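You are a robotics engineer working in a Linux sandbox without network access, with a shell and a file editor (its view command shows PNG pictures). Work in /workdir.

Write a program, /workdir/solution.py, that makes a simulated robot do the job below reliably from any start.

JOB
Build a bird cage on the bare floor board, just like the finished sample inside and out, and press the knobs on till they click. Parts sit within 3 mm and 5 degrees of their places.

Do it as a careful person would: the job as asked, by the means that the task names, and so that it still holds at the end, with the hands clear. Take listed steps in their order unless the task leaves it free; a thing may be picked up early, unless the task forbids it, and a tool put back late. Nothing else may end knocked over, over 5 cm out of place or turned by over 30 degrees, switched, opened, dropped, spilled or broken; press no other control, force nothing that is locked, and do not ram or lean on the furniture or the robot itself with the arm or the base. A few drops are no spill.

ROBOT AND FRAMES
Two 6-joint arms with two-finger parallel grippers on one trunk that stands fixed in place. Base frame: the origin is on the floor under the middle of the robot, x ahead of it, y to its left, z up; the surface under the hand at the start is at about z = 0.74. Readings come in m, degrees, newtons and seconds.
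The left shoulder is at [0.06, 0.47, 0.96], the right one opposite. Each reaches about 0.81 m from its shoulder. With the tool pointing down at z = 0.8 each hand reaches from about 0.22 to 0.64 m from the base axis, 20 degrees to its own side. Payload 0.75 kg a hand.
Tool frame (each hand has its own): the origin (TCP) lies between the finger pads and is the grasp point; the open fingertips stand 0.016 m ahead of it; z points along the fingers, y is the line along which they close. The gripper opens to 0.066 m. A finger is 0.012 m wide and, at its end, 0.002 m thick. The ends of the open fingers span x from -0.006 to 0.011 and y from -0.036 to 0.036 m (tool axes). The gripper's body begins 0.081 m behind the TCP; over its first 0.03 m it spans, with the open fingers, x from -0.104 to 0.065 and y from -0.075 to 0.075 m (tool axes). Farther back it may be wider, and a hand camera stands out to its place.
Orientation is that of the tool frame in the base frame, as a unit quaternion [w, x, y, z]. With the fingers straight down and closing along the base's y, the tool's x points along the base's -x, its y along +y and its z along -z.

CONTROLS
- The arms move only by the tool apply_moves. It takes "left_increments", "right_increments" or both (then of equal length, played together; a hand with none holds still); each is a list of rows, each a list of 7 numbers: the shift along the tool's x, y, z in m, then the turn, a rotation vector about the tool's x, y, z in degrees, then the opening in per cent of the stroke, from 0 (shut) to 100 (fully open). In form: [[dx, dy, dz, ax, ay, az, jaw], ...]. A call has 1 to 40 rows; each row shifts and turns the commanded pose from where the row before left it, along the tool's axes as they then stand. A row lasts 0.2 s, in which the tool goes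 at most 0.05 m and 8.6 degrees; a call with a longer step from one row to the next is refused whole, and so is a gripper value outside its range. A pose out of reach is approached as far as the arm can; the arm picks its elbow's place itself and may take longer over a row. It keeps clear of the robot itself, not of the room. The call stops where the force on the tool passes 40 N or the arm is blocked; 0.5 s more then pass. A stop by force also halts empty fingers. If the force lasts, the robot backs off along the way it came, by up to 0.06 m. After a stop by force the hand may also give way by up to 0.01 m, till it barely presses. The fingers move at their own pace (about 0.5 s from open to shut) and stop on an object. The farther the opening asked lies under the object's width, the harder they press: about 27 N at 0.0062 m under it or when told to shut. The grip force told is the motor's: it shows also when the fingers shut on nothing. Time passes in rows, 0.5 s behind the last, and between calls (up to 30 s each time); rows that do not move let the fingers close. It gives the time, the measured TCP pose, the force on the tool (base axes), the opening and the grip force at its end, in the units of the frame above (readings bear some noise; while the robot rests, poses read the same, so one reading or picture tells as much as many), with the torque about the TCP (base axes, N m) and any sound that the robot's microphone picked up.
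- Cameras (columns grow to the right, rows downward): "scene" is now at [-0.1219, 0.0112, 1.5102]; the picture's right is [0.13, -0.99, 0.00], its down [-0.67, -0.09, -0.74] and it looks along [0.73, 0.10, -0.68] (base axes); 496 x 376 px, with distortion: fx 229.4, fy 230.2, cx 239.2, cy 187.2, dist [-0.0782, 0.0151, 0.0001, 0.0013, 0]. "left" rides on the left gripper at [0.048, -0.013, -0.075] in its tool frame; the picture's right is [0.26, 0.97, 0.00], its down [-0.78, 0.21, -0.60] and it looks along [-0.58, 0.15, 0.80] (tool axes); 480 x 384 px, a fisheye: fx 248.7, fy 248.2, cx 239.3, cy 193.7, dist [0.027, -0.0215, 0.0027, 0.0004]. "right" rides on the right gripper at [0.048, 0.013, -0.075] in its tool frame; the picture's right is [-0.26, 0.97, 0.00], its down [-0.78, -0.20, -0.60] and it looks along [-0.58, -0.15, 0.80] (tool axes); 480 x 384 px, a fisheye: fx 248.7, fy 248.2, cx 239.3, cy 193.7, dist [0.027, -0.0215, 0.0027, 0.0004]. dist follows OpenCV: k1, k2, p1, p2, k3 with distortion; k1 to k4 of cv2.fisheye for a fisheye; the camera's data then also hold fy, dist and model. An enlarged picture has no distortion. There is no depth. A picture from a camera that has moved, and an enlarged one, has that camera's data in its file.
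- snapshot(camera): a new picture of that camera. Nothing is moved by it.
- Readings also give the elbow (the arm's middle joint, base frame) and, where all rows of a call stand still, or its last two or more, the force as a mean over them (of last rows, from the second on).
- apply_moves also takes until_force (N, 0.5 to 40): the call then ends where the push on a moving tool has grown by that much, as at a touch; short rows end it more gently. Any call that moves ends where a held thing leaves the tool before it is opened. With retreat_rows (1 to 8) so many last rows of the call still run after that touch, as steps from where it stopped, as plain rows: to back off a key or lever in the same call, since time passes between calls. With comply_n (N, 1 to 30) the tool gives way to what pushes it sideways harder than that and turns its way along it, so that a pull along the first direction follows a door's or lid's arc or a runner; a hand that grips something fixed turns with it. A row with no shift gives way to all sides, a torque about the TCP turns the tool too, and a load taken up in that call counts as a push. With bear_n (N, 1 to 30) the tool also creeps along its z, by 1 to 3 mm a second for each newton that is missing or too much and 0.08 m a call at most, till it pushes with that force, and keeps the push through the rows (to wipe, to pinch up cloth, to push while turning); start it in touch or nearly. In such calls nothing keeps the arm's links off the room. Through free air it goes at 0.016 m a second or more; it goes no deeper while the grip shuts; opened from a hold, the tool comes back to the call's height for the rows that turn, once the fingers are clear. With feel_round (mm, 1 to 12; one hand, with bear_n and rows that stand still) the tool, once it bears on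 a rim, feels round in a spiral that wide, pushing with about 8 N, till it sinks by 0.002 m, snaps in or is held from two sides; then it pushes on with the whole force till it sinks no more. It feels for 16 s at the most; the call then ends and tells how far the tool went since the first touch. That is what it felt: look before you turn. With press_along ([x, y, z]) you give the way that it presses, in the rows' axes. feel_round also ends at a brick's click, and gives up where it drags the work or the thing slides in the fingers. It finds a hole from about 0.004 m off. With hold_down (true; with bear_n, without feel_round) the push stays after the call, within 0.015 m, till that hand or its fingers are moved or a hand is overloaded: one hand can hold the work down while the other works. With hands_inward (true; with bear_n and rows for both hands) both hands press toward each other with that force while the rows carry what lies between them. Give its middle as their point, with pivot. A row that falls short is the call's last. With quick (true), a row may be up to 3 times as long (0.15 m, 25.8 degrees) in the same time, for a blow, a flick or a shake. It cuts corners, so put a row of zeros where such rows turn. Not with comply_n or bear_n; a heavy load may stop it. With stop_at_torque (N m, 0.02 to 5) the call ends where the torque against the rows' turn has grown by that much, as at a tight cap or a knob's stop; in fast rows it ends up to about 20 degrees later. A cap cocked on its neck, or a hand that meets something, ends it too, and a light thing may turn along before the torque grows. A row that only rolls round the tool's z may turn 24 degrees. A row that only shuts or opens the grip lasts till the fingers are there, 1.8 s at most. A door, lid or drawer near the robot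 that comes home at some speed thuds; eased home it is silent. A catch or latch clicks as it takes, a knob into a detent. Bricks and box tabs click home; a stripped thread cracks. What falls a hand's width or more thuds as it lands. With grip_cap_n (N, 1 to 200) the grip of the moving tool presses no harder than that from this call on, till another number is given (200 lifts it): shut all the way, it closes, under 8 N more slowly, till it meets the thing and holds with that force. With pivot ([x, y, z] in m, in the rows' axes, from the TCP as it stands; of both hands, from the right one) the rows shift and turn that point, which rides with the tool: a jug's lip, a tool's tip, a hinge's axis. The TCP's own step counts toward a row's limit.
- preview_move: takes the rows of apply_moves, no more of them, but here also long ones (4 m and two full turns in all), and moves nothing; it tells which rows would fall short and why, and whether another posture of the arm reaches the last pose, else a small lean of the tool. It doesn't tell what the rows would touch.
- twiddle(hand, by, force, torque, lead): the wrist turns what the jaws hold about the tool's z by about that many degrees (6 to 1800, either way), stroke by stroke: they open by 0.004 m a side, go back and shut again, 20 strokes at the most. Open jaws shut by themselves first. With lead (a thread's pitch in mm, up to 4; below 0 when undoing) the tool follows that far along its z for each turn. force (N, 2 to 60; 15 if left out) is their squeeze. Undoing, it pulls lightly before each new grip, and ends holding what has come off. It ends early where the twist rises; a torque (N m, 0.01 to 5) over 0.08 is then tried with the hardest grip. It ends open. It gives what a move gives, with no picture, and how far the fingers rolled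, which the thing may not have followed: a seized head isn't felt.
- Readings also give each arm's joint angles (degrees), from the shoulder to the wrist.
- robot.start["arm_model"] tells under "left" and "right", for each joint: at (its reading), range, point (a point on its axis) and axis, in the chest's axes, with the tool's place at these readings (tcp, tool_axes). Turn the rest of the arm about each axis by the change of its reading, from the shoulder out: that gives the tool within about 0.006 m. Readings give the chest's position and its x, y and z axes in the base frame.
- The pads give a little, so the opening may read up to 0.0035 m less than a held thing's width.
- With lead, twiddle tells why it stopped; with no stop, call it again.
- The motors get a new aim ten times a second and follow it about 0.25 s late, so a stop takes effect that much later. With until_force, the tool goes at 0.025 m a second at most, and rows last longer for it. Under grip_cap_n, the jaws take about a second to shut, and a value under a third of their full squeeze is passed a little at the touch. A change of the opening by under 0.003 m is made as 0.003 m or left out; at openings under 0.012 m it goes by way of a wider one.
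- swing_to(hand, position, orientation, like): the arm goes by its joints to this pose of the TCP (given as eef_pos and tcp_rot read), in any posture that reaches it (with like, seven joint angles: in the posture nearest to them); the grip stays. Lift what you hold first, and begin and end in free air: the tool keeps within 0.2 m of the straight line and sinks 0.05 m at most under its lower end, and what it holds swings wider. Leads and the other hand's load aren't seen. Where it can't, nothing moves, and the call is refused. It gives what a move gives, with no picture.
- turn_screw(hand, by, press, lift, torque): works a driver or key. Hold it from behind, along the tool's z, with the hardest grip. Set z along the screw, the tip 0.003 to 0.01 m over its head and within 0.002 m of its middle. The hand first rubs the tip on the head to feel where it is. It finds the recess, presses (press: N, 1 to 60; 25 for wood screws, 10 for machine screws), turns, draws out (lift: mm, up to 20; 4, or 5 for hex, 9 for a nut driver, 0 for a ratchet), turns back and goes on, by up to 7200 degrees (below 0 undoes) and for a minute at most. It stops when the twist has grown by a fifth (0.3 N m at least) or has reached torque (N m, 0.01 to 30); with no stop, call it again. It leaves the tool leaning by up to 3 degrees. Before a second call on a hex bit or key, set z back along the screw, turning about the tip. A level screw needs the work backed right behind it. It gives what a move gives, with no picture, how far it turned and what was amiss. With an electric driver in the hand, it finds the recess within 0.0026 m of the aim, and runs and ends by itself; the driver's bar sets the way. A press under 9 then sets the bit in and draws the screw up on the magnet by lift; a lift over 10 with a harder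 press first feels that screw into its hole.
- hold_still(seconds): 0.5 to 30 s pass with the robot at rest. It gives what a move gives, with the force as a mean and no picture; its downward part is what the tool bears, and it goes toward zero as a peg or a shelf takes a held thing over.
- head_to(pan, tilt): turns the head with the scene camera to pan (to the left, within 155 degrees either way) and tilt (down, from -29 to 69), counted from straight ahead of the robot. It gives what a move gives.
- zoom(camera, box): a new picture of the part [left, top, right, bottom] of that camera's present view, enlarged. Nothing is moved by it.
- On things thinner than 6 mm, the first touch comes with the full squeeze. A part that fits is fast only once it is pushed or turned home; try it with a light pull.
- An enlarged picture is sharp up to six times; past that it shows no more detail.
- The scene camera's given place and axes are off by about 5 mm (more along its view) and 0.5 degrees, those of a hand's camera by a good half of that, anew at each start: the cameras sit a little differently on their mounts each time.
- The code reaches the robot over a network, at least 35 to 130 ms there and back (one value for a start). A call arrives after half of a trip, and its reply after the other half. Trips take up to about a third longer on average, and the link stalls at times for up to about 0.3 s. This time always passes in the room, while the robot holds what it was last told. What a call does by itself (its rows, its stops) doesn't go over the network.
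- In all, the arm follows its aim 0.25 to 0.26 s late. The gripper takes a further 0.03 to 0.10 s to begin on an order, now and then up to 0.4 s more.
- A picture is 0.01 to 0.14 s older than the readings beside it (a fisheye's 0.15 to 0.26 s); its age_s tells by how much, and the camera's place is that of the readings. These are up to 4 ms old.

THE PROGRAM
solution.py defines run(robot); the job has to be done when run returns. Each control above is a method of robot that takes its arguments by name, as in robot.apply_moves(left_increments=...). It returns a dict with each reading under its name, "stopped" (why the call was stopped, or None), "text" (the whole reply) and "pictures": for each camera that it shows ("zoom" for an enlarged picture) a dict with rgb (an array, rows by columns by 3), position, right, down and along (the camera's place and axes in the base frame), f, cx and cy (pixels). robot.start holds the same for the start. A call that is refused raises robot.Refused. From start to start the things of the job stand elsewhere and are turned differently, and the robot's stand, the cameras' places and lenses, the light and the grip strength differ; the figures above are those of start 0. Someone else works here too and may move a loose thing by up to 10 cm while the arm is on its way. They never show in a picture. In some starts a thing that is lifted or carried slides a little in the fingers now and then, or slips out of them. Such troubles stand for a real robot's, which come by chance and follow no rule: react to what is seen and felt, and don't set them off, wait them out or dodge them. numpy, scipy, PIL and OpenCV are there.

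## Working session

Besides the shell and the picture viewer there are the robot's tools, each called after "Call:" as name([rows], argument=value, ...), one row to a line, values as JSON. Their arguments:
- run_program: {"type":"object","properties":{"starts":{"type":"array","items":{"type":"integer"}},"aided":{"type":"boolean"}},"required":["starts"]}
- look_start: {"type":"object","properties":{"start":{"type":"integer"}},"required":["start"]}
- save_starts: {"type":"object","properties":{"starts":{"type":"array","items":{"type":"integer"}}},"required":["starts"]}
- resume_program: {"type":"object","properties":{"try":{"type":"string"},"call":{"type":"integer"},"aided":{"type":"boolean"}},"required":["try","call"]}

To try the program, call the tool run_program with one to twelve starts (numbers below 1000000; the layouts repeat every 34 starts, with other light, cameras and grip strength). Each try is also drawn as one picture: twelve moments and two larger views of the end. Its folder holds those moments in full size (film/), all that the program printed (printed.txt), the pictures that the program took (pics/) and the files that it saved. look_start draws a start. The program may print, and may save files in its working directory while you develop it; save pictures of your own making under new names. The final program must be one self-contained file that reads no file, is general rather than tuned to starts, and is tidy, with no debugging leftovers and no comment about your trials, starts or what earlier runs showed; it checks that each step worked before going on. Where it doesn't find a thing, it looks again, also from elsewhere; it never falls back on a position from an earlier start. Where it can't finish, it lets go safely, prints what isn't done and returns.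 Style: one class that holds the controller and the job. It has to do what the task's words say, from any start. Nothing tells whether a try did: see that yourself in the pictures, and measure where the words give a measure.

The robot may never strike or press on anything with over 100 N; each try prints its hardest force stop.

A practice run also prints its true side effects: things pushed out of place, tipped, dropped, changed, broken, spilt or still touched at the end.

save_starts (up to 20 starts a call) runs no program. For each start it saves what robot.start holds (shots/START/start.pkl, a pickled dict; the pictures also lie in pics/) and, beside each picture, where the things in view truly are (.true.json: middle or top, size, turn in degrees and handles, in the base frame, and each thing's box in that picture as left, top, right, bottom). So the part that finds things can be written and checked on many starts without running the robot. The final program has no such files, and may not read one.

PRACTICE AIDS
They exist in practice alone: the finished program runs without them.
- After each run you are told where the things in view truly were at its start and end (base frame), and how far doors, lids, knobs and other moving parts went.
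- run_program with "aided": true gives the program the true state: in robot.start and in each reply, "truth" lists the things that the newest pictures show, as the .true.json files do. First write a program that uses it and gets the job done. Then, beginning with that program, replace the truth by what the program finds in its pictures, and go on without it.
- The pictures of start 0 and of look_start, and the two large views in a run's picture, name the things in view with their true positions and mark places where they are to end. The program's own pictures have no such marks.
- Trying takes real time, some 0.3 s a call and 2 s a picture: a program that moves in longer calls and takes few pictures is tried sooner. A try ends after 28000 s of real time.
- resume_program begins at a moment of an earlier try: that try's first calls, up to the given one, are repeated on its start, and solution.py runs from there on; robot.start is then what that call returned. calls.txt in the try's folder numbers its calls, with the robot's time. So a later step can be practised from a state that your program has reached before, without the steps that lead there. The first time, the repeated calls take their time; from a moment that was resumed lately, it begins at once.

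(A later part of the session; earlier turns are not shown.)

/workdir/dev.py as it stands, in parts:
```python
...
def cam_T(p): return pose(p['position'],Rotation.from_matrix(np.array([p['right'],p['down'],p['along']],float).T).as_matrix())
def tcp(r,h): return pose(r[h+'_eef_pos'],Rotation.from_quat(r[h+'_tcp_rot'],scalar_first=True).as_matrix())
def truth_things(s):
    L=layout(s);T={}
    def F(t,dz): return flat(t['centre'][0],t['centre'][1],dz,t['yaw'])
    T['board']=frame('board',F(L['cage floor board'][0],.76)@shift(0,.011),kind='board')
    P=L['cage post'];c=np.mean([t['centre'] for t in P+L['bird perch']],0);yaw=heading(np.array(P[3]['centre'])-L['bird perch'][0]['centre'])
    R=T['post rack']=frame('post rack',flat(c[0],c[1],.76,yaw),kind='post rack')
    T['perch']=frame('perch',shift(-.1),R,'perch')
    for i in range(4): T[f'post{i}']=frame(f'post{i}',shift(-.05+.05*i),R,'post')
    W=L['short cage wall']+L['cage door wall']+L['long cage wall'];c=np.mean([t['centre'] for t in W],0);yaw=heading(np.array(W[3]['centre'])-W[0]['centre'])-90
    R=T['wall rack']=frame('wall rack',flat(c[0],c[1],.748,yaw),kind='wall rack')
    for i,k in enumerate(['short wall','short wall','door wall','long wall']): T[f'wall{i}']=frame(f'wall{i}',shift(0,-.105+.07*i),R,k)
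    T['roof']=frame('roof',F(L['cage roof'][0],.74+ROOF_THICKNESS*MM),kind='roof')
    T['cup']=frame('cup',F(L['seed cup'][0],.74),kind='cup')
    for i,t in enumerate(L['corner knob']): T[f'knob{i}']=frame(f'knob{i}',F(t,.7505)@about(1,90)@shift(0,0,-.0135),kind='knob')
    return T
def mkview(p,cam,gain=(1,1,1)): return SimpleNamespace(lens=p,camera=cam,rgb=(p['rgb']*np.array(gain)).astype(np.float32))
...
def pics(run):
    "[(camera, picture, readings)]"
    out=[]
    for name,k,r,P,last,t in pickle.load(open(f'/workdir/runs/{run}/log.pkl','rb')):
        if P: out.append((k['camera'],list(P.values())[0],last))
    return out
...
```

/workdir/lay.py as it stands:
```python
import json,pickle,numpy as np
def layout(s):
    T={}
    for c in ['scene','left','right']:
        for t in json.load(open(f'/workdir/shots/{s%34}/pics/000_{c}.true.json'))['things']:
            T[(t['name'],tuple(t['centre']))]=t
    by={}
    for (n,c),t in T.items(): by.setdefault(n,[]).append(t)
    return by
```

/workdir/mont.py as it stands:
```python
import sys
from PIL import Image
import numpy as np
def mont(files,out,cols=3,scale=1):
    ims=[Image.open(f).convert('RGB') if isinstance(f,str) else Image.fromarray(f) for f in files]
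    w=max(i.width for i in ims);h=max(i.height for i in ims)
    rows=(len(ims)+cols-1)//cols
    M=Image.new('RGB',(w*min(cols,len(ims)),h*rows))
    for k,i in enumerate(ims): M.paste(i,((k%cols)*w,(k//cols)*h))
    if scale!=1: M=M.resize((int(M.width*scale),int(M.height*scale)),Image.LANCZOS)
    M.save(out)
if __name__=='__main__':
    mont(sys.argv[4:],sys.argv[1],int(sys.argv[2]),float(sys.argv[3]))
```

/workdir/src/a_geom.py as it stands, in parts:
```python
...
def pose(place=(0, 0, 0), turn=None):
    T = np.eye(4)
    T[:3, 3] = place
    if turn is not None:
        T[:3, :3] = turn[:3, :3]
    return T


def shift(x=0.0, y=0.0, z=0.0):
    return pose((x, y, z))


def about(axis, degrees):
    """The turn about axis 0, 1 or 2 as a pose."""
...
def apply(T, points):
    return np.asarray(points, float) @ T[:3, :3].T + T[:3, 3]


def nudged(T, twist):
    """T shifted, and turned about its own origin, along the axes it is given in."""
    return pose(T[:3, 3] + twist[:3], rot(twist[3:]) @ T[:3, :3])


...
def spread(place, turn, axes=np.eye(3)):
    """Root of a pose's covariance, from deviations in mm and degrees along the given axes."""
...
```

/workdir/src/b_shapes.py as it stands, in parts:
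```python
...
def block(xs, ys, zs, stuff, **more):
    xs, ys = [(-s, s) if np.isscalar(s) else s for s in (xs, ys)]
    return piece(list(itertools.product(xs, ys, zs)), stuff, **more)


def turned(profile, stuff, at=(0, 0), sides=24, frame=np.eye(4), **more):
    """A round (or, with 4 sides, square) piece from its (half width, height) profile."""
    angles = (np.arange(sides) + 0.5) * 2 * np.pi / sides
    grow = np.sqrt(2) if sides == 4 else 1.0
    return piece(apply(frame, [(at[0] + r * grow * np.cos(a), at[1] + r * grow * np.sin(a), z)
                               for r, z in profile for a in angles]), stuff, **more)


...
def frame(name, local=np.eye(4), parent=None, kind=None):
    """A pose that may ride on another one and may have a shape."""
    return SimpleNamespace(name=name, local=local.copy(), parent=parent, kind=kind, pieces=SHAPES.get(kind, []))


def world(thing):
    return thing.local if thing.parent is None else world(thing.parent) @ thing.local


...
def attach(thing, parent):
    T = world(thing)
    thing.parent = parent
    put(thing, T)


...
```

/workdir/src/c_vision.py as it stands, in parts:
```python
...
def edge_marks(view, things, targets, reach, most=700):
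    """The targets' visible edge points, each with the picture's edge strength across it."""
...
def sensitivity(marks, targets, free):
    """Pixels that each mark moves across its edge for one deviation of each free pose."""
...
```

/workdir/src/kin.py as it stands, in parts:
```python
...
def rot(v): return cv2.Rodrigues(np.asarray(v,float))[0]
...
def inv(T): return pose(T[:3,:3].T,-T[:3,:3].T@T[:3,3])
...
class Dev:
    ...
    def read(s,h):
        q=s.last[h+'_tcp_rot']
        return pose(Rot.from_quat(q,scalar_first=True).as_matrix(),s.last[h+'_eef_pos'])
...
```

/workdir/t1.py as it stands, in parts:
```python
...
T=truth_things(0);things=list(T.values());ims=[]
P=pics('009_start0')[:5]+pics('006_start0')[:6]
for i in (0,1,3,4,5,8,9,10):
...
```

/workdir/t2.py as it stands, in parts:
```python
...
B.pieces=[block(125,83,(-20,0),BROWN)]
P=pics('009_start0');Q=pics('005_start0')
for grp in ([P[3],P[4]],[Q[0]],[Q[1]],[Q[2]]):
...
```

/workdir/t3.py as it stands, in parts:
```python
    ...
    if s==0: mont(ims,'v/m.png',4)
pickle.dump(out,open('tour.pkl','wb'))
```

View /workdir/v/m.png

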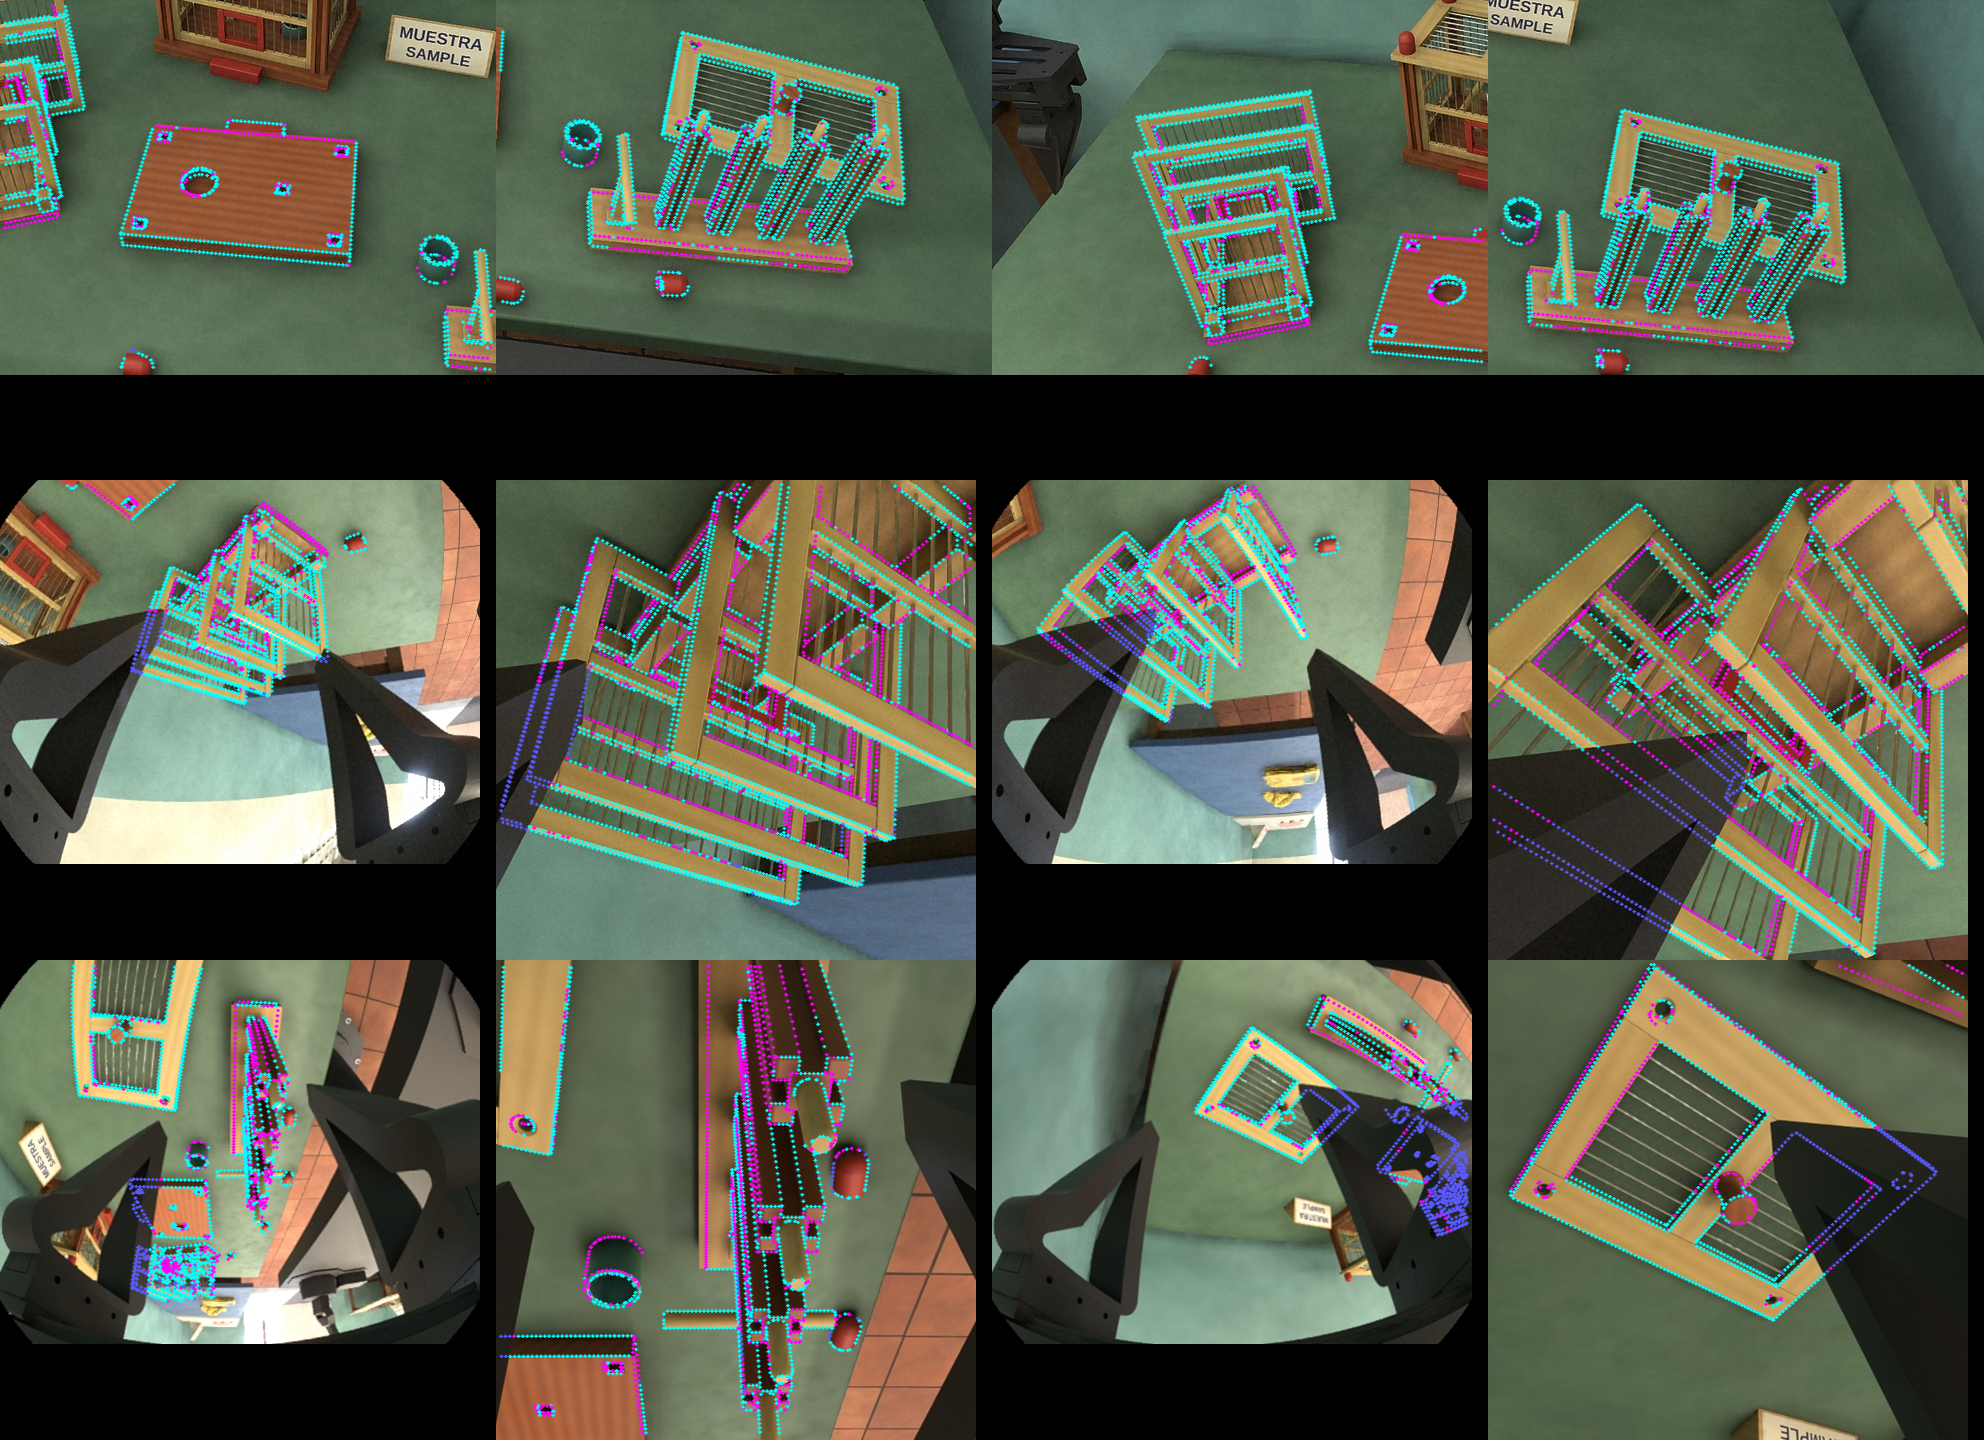

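```bash
cd /workdir; cat > ba.py <<'E'
exec(open('dev.py').read())
import scipy.sparse as sp, scipy.sparse.linalg as spl
P0=dict(bx=125,by=85,tabx=35,taby=103,tab0=-18,tab1=-2,sx=107.5,sy=67.5,sh=6,sl=1.5,sld=1.5,sd=14,px=-44,py=0,rx=53,ry=0,rr=20,rl=1.5,rd=10,
 gr=3.5,po=10,core=5.5,ph=150,pegr=4,peg1=171,pegt=174,pegr2=2.5,ten=13,stem=5.5,col=10,colh=4,barr=5,barz=65,barl=50,
 cr=19,cr0=17,ch0=5,chh=32,ci=16,kr=10.5,k1=18,kr2=9.3,k2=22,kr3=5.7,k3=25.5,kl=27,kf=6.3,kfd=2,kb=4.2,
 ox=125,oy=83,ot=8,oiy=53,oix=100,om=12,h0=9,h1=7,hz1=22,h2=11,hz2=27,hz3=31,h3=8,hz4=33,ohx=107.5,ohy=67.5,oh=6.5,oh2=4.7,
 prx=125,pry=30,wrx=55,wry=125,wr0=38,wr1=52,wrh=22,wrs=4,wre=125,ws=62,wl=102,wt=3,wst=14,wb=14,wm0=70,wm1=78,wtp=135,wh=149,dx=31,di=23,dz0=22,dz1=62,dt=5)
try: P0.update(json.load(open('shape.json')))
except Exception: pass
FIX=['bx','po','wt','ten','ox','wh','wl','pegt','kl']
def shapes(P):
    g=SimpleNamespace(**P)
    def hol(at,h,l,ld,d,sides=4,tone=.3): return [turned([(h+l,.01),(h,-ld)],BROWN,at,sides,tone=.7,cut=True),turned([(h,-ld+.01),(h,-d)],BROWN,at,sides,tone=tone,cut=True)]
    S=[(a*g.sx,b*g.sy) for a in(1,-1) for b in(1,-1)]
    board=[block(g.bx,g.by,(-20,0),BROWN),block(g.tabx,(-g.taby,-g.by),(g.tab0,g.tab1),RED)]
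    for at in S+[(g.px,g.py)]: board+=hol(at,g.sh,g.sl,g.sld,g.sd)
    board+=hol((g.rx,g.ry),g.rr,g.rl,g.sld,g.rd,24,.5)
    st=((-g.po,-g.gr),(g.gr,g.po))
    post=[block(g.core,g.core,(-g.ten,g.ph),BROWN,tone=.7),turned([(g.pegr,g.ph),(g.pegr,g.peg1),(g.pegr2,g.pegt)],PALE)]+[block(x,y,(0,g.ph),BROWN) for x in st for y in st]
    perch=[block(g.stem,g.stem,(-g.ten,g.barz-3),PALE),block(g.col,g.col,(0,g.colh),PALE),turned([(g.barr,-g.barl),(g.barr,g.barl)],PALE,(0,g.barz),frame=about(0,90))]
    cup=[turned([(g.cr0,0),(g.cr,g.ch0),(g.cr,g.chh)],TEAL),turned([(g.ci,3),(g.ci,g.chh+.01)],TEAL,tone=.6,cut=True)]
    knob=[turned([(g.kr,0),(g.kr,g.k1),(g.kr2,g.k2),(g.kr3,g.k3),(1,g.kl)],RED),turned([(g.kf,-.01),(g.kb,g.kfd)],RED,tone=.8,cut=True),turned([(g.kb,g.kfd-.01),(g.kb,16)],RED,tone=.3,cut=True)]
    top=(-8,g.ot-8);z=g.ot-8
    roof=[block(g.ox,y,top,PALE) for y in((-g.oy,-g.oiy),(g.oiy,g.oy))]+[block(x,g.oiy,top,PALE) for x in((-g.ox,-g.oix),(-g.om,g.om),(g.oix,g.ox))]
    roof+=[turned([(g.h0,z),(g.h1,g.hz1)],BROWN),turned([(g.h1,g.hz1),(g.h2,g.hz2),(g.h2,g.hz3),(g.h3,g.hz4)],BROWN)]
    roof+=[turned([(g.oh,z+.01),(g.oh2,-8)],ANY,(a*g.ohx,b*g.ohy),tone=.4,cut=True) for a in(1,-1) for b in(1,-1)]
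    pr=[block(g.prx,g.pry,(-20,0),PALE,tone=.9)];wr=[block(g.wrx,g.wry,(-8,0),PALE,tone=.8)]
    for x in((-g.wr1,-g.wr0),(g.wr0,g.wr1)):
        wr+=[block(x,y,(0,g.wrh),PALE,tone=.8) for y in((-g.wre,-105-g.wrs),(-105+g.wrs,-35-g.wrs),(-35+g.wrs,35-g.wrs),(35+g.wrs,105-g.wrs),(105+g.wrs,g.wre))]
    def wall(h,door=False):
        i=h-g.wst;w=[block(x,g.wt,(0,g.wh),PALE) for x in((-h,-i),(i,h))]+[block(i,g.wt,z,PALE) for z in((0,g.wb),(g.wm0,g.wm1),(g.wtp,g.wh))]
        if door: w+=[block(x,g.dt,(g.wb,g.wm0),RED) for x in((-g.dx,-g.di),(g.di,g.dx))]+[block(g.di,g.dt,z,RED) for z in((g.wb,g.dz0),(g.dz1,g.wm0))]
        return w
    return {"board":board,"post":post,"perch":perch,"cup":cup,"knob":knob,"roof":roof,"short wall":wall(g.ws),"long wall":wall(g.wl),"door wall":wall(g.wl,True),"post rack":pr,"wall rack":wr}
def verts(p): return np.unique(p.edges[:,:2].reshape(-1,3),axis=0)
def shape_derivs(P,names):
    S=shapes(P);out={k:[] for k in S}
    for k,pcs in S.items():
        E=np.concatenate([p.edges[:,:2] for p in pcs]);out[k]=[E,np.zeros((len(names),)+E.shape)]
    for n,name in enumerate(names):
        Q=dict(P);Q[name]+=.004;S2=shapes(Q)
        for k in S:
            ds=[]
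            for p,q in zip(S[k],S2[k]):
                e=p.edges[:,:2].reshape(-1,3);v=verts(q);j=np.linalg.norm(e[:,None]-v,axis=2).argmin(1);dd=(v[j]-e)/.004;dd[np.linalg.norm(dd,axis=1)>3e-3]=0;ds.append(dd.reshape(-1,2,3))
            out[k][1][n]=np.concatenate(ds)
    return S,out
def load():
    tour=pickle.load(open('tour.pkl','rb'));sets=[]
    for s in(0,5,17):
        T=truth_things(s);shots=[]
        put(T['board'],world(T['board'])@shift(0,-.002))
        for x in tour[s]:
            if x[0]!='scene' and x[4]<.55: continue
            cam=frame('cam',x[1]);shots.append((cam,[mkview(p,cam) for p in x[2]]))
        if s==0:
            for run,groups in(('009_start0',[(0,1,2),(3,4),(5,6),(7,),(8,)]),('006_start0',[(0,1,2,3),(4,5,6),(7,)]),('007_start0',[(0,1,2),(3,),(4,5)])):
                P=pics(run)
                for g in groups:
                    c,p,r=P[g[0]];hand=frame('h',tcp(r,c));cam=frame('cam',inv(tcp(r,c))@cam_T(p),hand);V=[mkview(P[i][1],cam) for i in g]
                    hand.local=hand.local@(pose([0,0,.003],rot(np.array([-1.3,.5,-3])*DEG)) if c=='left' else pose([0,.005,-.005],rot(np.array([1,-2,5])*DEG)))
                    th=list(T.values());fit(V[:1],th,th,[(hand,spread(4,1))]);attach(cam,None);shots.append((cam,V))
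        sets.append((T,shots))
    return sets
if __name__=='__main__':
    try: sets=pickle.load(open('ba_sets.pkl','rb'))
    except Exception: sets=load()
    P=dict(P0);names=[n for n in P if n not in FIX]
    for it in range(int(sys.argv[1])):
        S,DV=shape_derivs(P,names);var=[];blocks=[];n=len(names)
        for T,shots in sets:
            th=list(T.values())
            for t in th: t.pieces=S[t.kind]
            free=[(t,spread([1,1,0],[0,0,.5]) if t.parent is None and t.kind!='knob' else spread([1,1,.05],[0,0,1]) if t.kind=='knob' else spread([.2,.2,0],[.1,.1,.3])) for t in th]
            n0=n;no=sum(r.shape[1] for _,r in free);n+=no;var+=free
            for cam,V in shots:
                f=[(cam,spread(3,.7))];var+=f
                for v in V:
                    m=edge_marks(v,th,th,8,400)
                    if not m: continue
                    J=sensitivity(m,th,free+f);Js=np.zeros((len(J),len(names)))
                    for k in np.unique(m.target):
                        I=np.flatnonzero(m.target==k);W=world(th[k]);x=apply(inv(W),m.points[I]);E,dE=DV[th[k].kind];a=E[:,0];b=E[:,1]-a
                        t=np.clip(np.einsum('nej,ej->ne',x[:,None]-a,b)/(b*b).sum(1),0,1);e=np.linalg.norm(x[:,None]-a-t[...,None]*b,axis=2).argmin(1);t=t[np.arange(len(e)),e][:,None]
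                        Js[I]=np.einsum('pnj,nj->np',dE[:,e,0]*(1-t)+dE[:,e,1]*t,m.push[I]@W[:3,:3])
                    res=np.linalg.norm(m.push,axis=1)*MM
                    blocks.append((np.r_[0:len(names),n0:n0+no,n:n+6],np.hstack([Js,J]).astype(np.float32),m.score,m.place.astype(np.float32),np.minimum(res/2,1)**2))
                n+=6
        step=np.zeros(n)
        for blur in ((3,2,1.5) if it<int(sys.argv[2]) else (1.5,1,1)):
            H=np.eye(n)*.3;g=np.zeros(n);tot=0
            for I,J,sc,pl,w0 in blocks:
                ne=sc*np.exp(-.5*((pl-(J@step[I])[:,None])/blur)**2);c=ne.argmax(1);r=np.arange(len(c));w=ne[r,c]*w0;tot+=w.sum()
                H[np.ix_(I,I)]+=J.T@(J*w[:,None]);g[I]+=J.T@(w*pl[r,c])
            step=np.linalg.solve(H,g)
        sd=np.sqrt(np.diag(np.linalg.inv(H)))
        for k,x in zip(names,step): P[k]=float(P[k]+np.clip(x,-1.5,1.5))
        c=len(names)
        for t,r in var: put(t,nudged(world(t),r@step[c:c+r.shape[1]]));c+=r.shape[1]
        print(it,tot,flush=True)
    print(' '.join('%s=%.2f%s'%(k,P[k],'?' if s>.1 else '') for k,s in zip(names,sd)))
    json.dump(P,open('shape.json','w'));pickle.dump(sets,open('ba_sets.pkl','wb'))
E
time python3 ba.py 7 4
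```

```text
0 44880.339029966766
1 45268.054738578154
2 45243.80052051816
3 44924.51217224743
4 41924.295175029096
5 41915.82665189463
6 41890.572590344935
by=85.21 tabx=34.76? taby=102.92 tab0=-18.67? tab1=-1.27? sx=107.92 sy=68.15 sh=6.23 sl=-0.49 sld=2.41 sd=13.22? px=-44.96? py=0.21? rx=52.26 ry=0.32 rr=20.39 rl=-0.43 rd=13.54? gr=3.60 core=5.62 ph=149.49 pegr=4.08 peg1=171.86 pegr2=2.66 stem=5.63 col=9.52? colh=4.08? barr=5.03 barz=64.85 barl=50.26 cr=19.19 cr0=18.54? ch0=5.30? chh=31.52? ci=15.99 kr=10.36 k1=18.37? kr2=8.94? k2=22.81? kr3=4.71? k3=26.57? kf=6.16? kfd=2.21? kb=4.10? oy=83.05 ot=7.28 oiy=52.82 oix=99.13 om=13.09 h0=10.58? h1=5.51? hz1=22.94? h2=11.81? hz2=26.81? hz3=30.45? h3=11.89 hz4=30.83? ohx=107.53? ohy=68.51? oh=4.20 oh2=5.87? prx=125.93 pry=30.20 wrx=53.17 wry=124.89 wr0=37.21 wr1=53.10 wrh=21.49 wrs=3.70 wre=125.33 ws=61.91 wst=11.53 wb=13.13 wm0=71.28 wm1=77.98 wtp=136.09 dx=31.93? di=23.15? dz0=22.00? dz1=61.85? dt=4.74
real	2m41.819s
user	2m53.812s
sys	0m2.798s
```

```bash
cd /workdir; ls; wc -l src/* dev.py; cat src/a_geom.py src/b_shapes.py
```

```text
an.py
ba.py
ba_sets.pkl
dev.py
e1.py
e2.py
e3.py
e4.py
e5.py
e6.py
lay.py
mont.py
pics
reach.py
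runs
shape.json
shots
solution.py
src
start0
t1.py
t2.py
t3.py
tab.py
tab.txt
tour.pkl
v
   92 src/a_geom.py
  108 src/b_shapes.py
  237 src/c_vision.py
  102 src/kin.py
   59 dev.py
  598 total
import itertools
from types import SimpleNamespace

import cv2
import numpy as np
from scipy import ndimage
from scipy.spatial import ConvexHull
from scipy.spatial.transform import Rotation

MM = 1e-3
DEG = np.pi / 180
UP = np.array([0.0, 0.0, 1.0])


# ---------------------------------------------------------------- geometry

def rot(vector):
    return cv2.Rodrigues(np.asarray(vector, float))[0]


def rotvec(matrix):
    return Rotation.from_matrix(matrix[:3, :3]).as_rotvec()


def pose(place=(0, 0, 0), turn=None):
    T = np.eye(4)
    T[:3, 3] = place
    if turn is not None:
        T[:3, :3] = turn[:3, :3]
    return T


def shift(x=0.0, y=0.0, z=0.0):
    return pose((x, y, z))


def about(axis, degrees):
    """The turn about axis 0, 1 or 2 as a pose."""
    T = np.eye(4)
    i, j = (axis + 1) % 3, (axis + 2) % 3
    T[i, i] = T[j, j] = np.cos(degrees * DEG)
    T[j, i] = np.sin(degrees * DEG)
    T[i, j] = -T[j, i]
    return T


def flat(x, y, z, yaw):
    return shift(x, y, z) @ about(2, yaw)


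def inv(T):
    return pose(-T[:3, :3].T @ T[:3, 3], T[:3, :3].T)


def apply(T, points):
    return np.asarray(points, float) @ T[:3, :3].T + T[:3, 3]


def nudged(T, twist):
    """T shifted, and turned about its own origin, along the axes it is given in."""
    return pose(T[:3, 3] + twist[:3], rot(twist[3:]) @ T[:3, :3])


def difference(A, B):
    """The twist that takes B to A."""
    return np.r_[A[:3, 3] - B[:3, 3], rotvec(A[:3, :3] @ B[:3, :3].T)]


def between(A, B, part):
    return nudged(A, part * difference(B, A))


def heading(vector):
    return np.arctan2(vector[1], vector[0]) / DEG


def wrap(angle, period=360.0):
    return (angle + period / 2) % period - period / 2


def unit(vectors):
    return vectors / (np.linalg.norm(vectors, axis=-1, keepdims=True) + 1e-12)


def spread(place, turn, axes=np.eye(3)):
    """Root of a pose's covariance, from deviations in mm and degrees along the given axes."""
    S = np.zeros((6, 6))
    S[:3, :3] = axes[:3, :3] * (np.ones(3) * place * MM)
    S[3:, 3:] = axes[:3, :3] * (np.ones(3) * turn * DEG)
    return S[:, np.any(S != 0, axis=0)]


# ---------------------------------------------------------------- the kit's shapes (mm)

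ANY, GREEN, BROWN, PALE, RED, TEAL, DARK = range(7)
TABLE_Z = 0.74
SOCKETS = [(108, 66), (-108, 66), (-108, -66), (108, -66)]
PERCH_SOCKET, RECESS = (-44, 0), (53, 0)
TENON, POST_HEIGHT, PEG_TOP, WALL_HEIGHT, ROOF_THICKNESS = 13, 150, 174, 149, 8
KNOB_RADIUS, KNOB_LENGTH = 10.5, 27


def piece(points, stuff, tone=1.0, cut=False):
    """A convex piece of a thing; with cut, a hollow in it."""
    points = np.asarray(points, float) * MM
    hull = ConvexHull(points)
    normals = hull.equations[:, :3]
    edges = [np.r_[points[np.delete(hull.simplices[i], k)].ravel(), normals[i], normals[j]]
             for i, others in enumerate(hull.neighbors) for k, j in enumerate(others)
             if j > i and normals[i] @ normals[j] < 0.9999]
    low, high = points.min(0), points.max(0)
    return SimpleNamespace(planes=np.unique(hull.equations.round(7), axis=0), edges=np.reshape(edges, (-1, 4, 3)),
                           stuff=stuff, tone=tone, cut=cut, low=low, high=high, middle=(low + high) / 2,
                           radius=np.linalg.norm(high - low) / 2)


def block(xs, ys, zs, stuff, **more):
    xs, ys = [(-s, s) if np.isscalar(s) else s for s in (xs, ys)]
    return piece(list(itertools.product(xs, ys, zs)), stuff, **more)


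def turned(profile, stuff, at=(0, 0), sides=24, frame=np.eye(4), **more):
    """A round (or, with 4 sides, square) piece from its (half width, height) profile."""
    angles = (np.arange(sides) + 0.5) * 2 * np.pi / sides
    grow = np.sqrt(2) if sides == 4 else 1.0
    return piece(apply(frame, [(at[0] + r * grow * np.cos(a), at[1] + r * grow * np.sin(a), z)
                               for r, z in profile for a in angles]), stuff, **more)


def hollow(at, half, depth, stuff, sides=4, tone=0.3, lead=1.5):
    return [turned([(half + lead, 0.01), (half, -1.5)], stuff, at, sides, tone=0.7, cut=True),
            turned([(half, -1.49), (half, -depth)], stuff, at, sides, tone=tone, cut=True)]


def wall_shape(half, door=False):
    inner = half - 14
    pieces = [block(xs, 3, (0, WALL_HEIGHT), PALE) for xs in ((-half, -inner), (inner, half))]
    pieces += [block(inner, 3, zs, PALE) for zs in ((0, 14), (70, 78), (135, WALL_HEIGHT))]
    if door:
        pieces += [block(xs, 5, (14, 70), RED) for xs in ((-31, -23), (23, 31))]
        pieces += [block(23, 5, zs, RED) for zs in ((14, 22), (62, 70))]
    return pieces


def kit_shapes():
    board = [block(125, 83, (-20, 0), BROWN), block(35, (-105, -83), (-18, -2), RED)]
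    for at in SOCKETS + [PERCH_SOCKET]:
        board += hollow(at, 6, 14, BROWN)
    board += hollow(RECESS, 20, 10, BROWN, sides=24, tone=0.5)
    strips = ((-10, -3.5), (3.5, 10))
    post = [block(5.5, 5.5, (-TENON, POST_HEIGHT), BROWN, tone=0.7),
            turned([(4, POST_HEIGHT), (4, PEG_TOP - 3), (2.5, PEG_TOP)], PALE)]
    post += [block(xs, ys, (0, POST_HEIGHT), BROWN) for xs in strips for ys in strips]
    perch = [block(5.5, 5.5, (-TENON, 62), PALE), block(10, 10, (0, 4), PALE),
             turned([(5, -50), (5, 50)], PALE, (0, 65), frame=about(0, 90))]
    cup = [turned([(19, 0), (19, 32)], TEAL), turned([(16, 3), (16, 32.01)], TEAL, tone=0.6, cut=True)]
    knob = [turned([(KNOB_RADIUS, 0), (KNOB_RADIUS, 18), (9.3, 22), (5.7, 25.5), (1, KNOB_LENGTH)], RED),
            turned([(6.3, -0.01), (4.2, 2)], RED, tone=0.8, cut=True),
            turned([(4.2, 1.99), (4.2, 16)], RED, tone=0.3, cut=True)]
    top = (-ROOF_THICKNESS, 0)
    roof = [block(125, ys, top, PALE) for ys in ((-83, -53), (53, 83))]
    roof += [block(xs, 53, top, PALE) for xs in ((-125, -100), (-12, 12), (100, 125))]
    roof += [turned([(9, 0), (7, 22)], BROWN), turned([(7, 22), (11, 27), (11, 31), (8, 33)], BROWN)]
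    roof += [turned([(6.5, 0.01), (4.7, -ROOF_THICKNESS)], ANY, at, tone=0.4, cut=True) for at in SOCKETS]
    post_rack = [block(125, 25, (-20, 0), PALE, tone=0.9)]
    wall_rack = [block(55, 130, (-8, 0), PALE, tone=0.8)]
    for xs in ((-52, -38), (38, 52)):
        wall_rack += [block(xs, ys, (0, 22), PALE, tone=0.8)
                      for ys in ((-125, -109), (-101, -39), (-31, 31), (39, 101), (109, 125))]
    return {"board": board, "post": post, "perch": perch, "cup": cup, "knob": knob, "roof": roof,
            "short wall": wall_shape(62), "long wall": wall_shape(102), "door wall": wall_shape(102, True),
            "post rack": post_rack, "wall rack": wall_rack}


SHAPES = kit_shapes()


def frame(name, local=np.eye(4), parent=None, kind=None):
    """A pose that may ride on another one and may have a shape."""
    return SimpleNamespace(name=name, local=local.copy(), parent=parent, kind=kind, pieces=SHAPES.get(kind, []))


def world(thing):
    return thing.local if thing.parent is None else world(thing.parent) @ thing.local


def put(thing, T):
    thing.local = T.copy() if thing.parent is None else inv(world(thing.parent)) @ T


def attach(thing, parent):
    T = world(thing)
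    thing.parent = parent
    put(thing, T)


def rides_on(thing, other):
    return thing is not None and (thing is other or rides_on(thing.parent, other))
```

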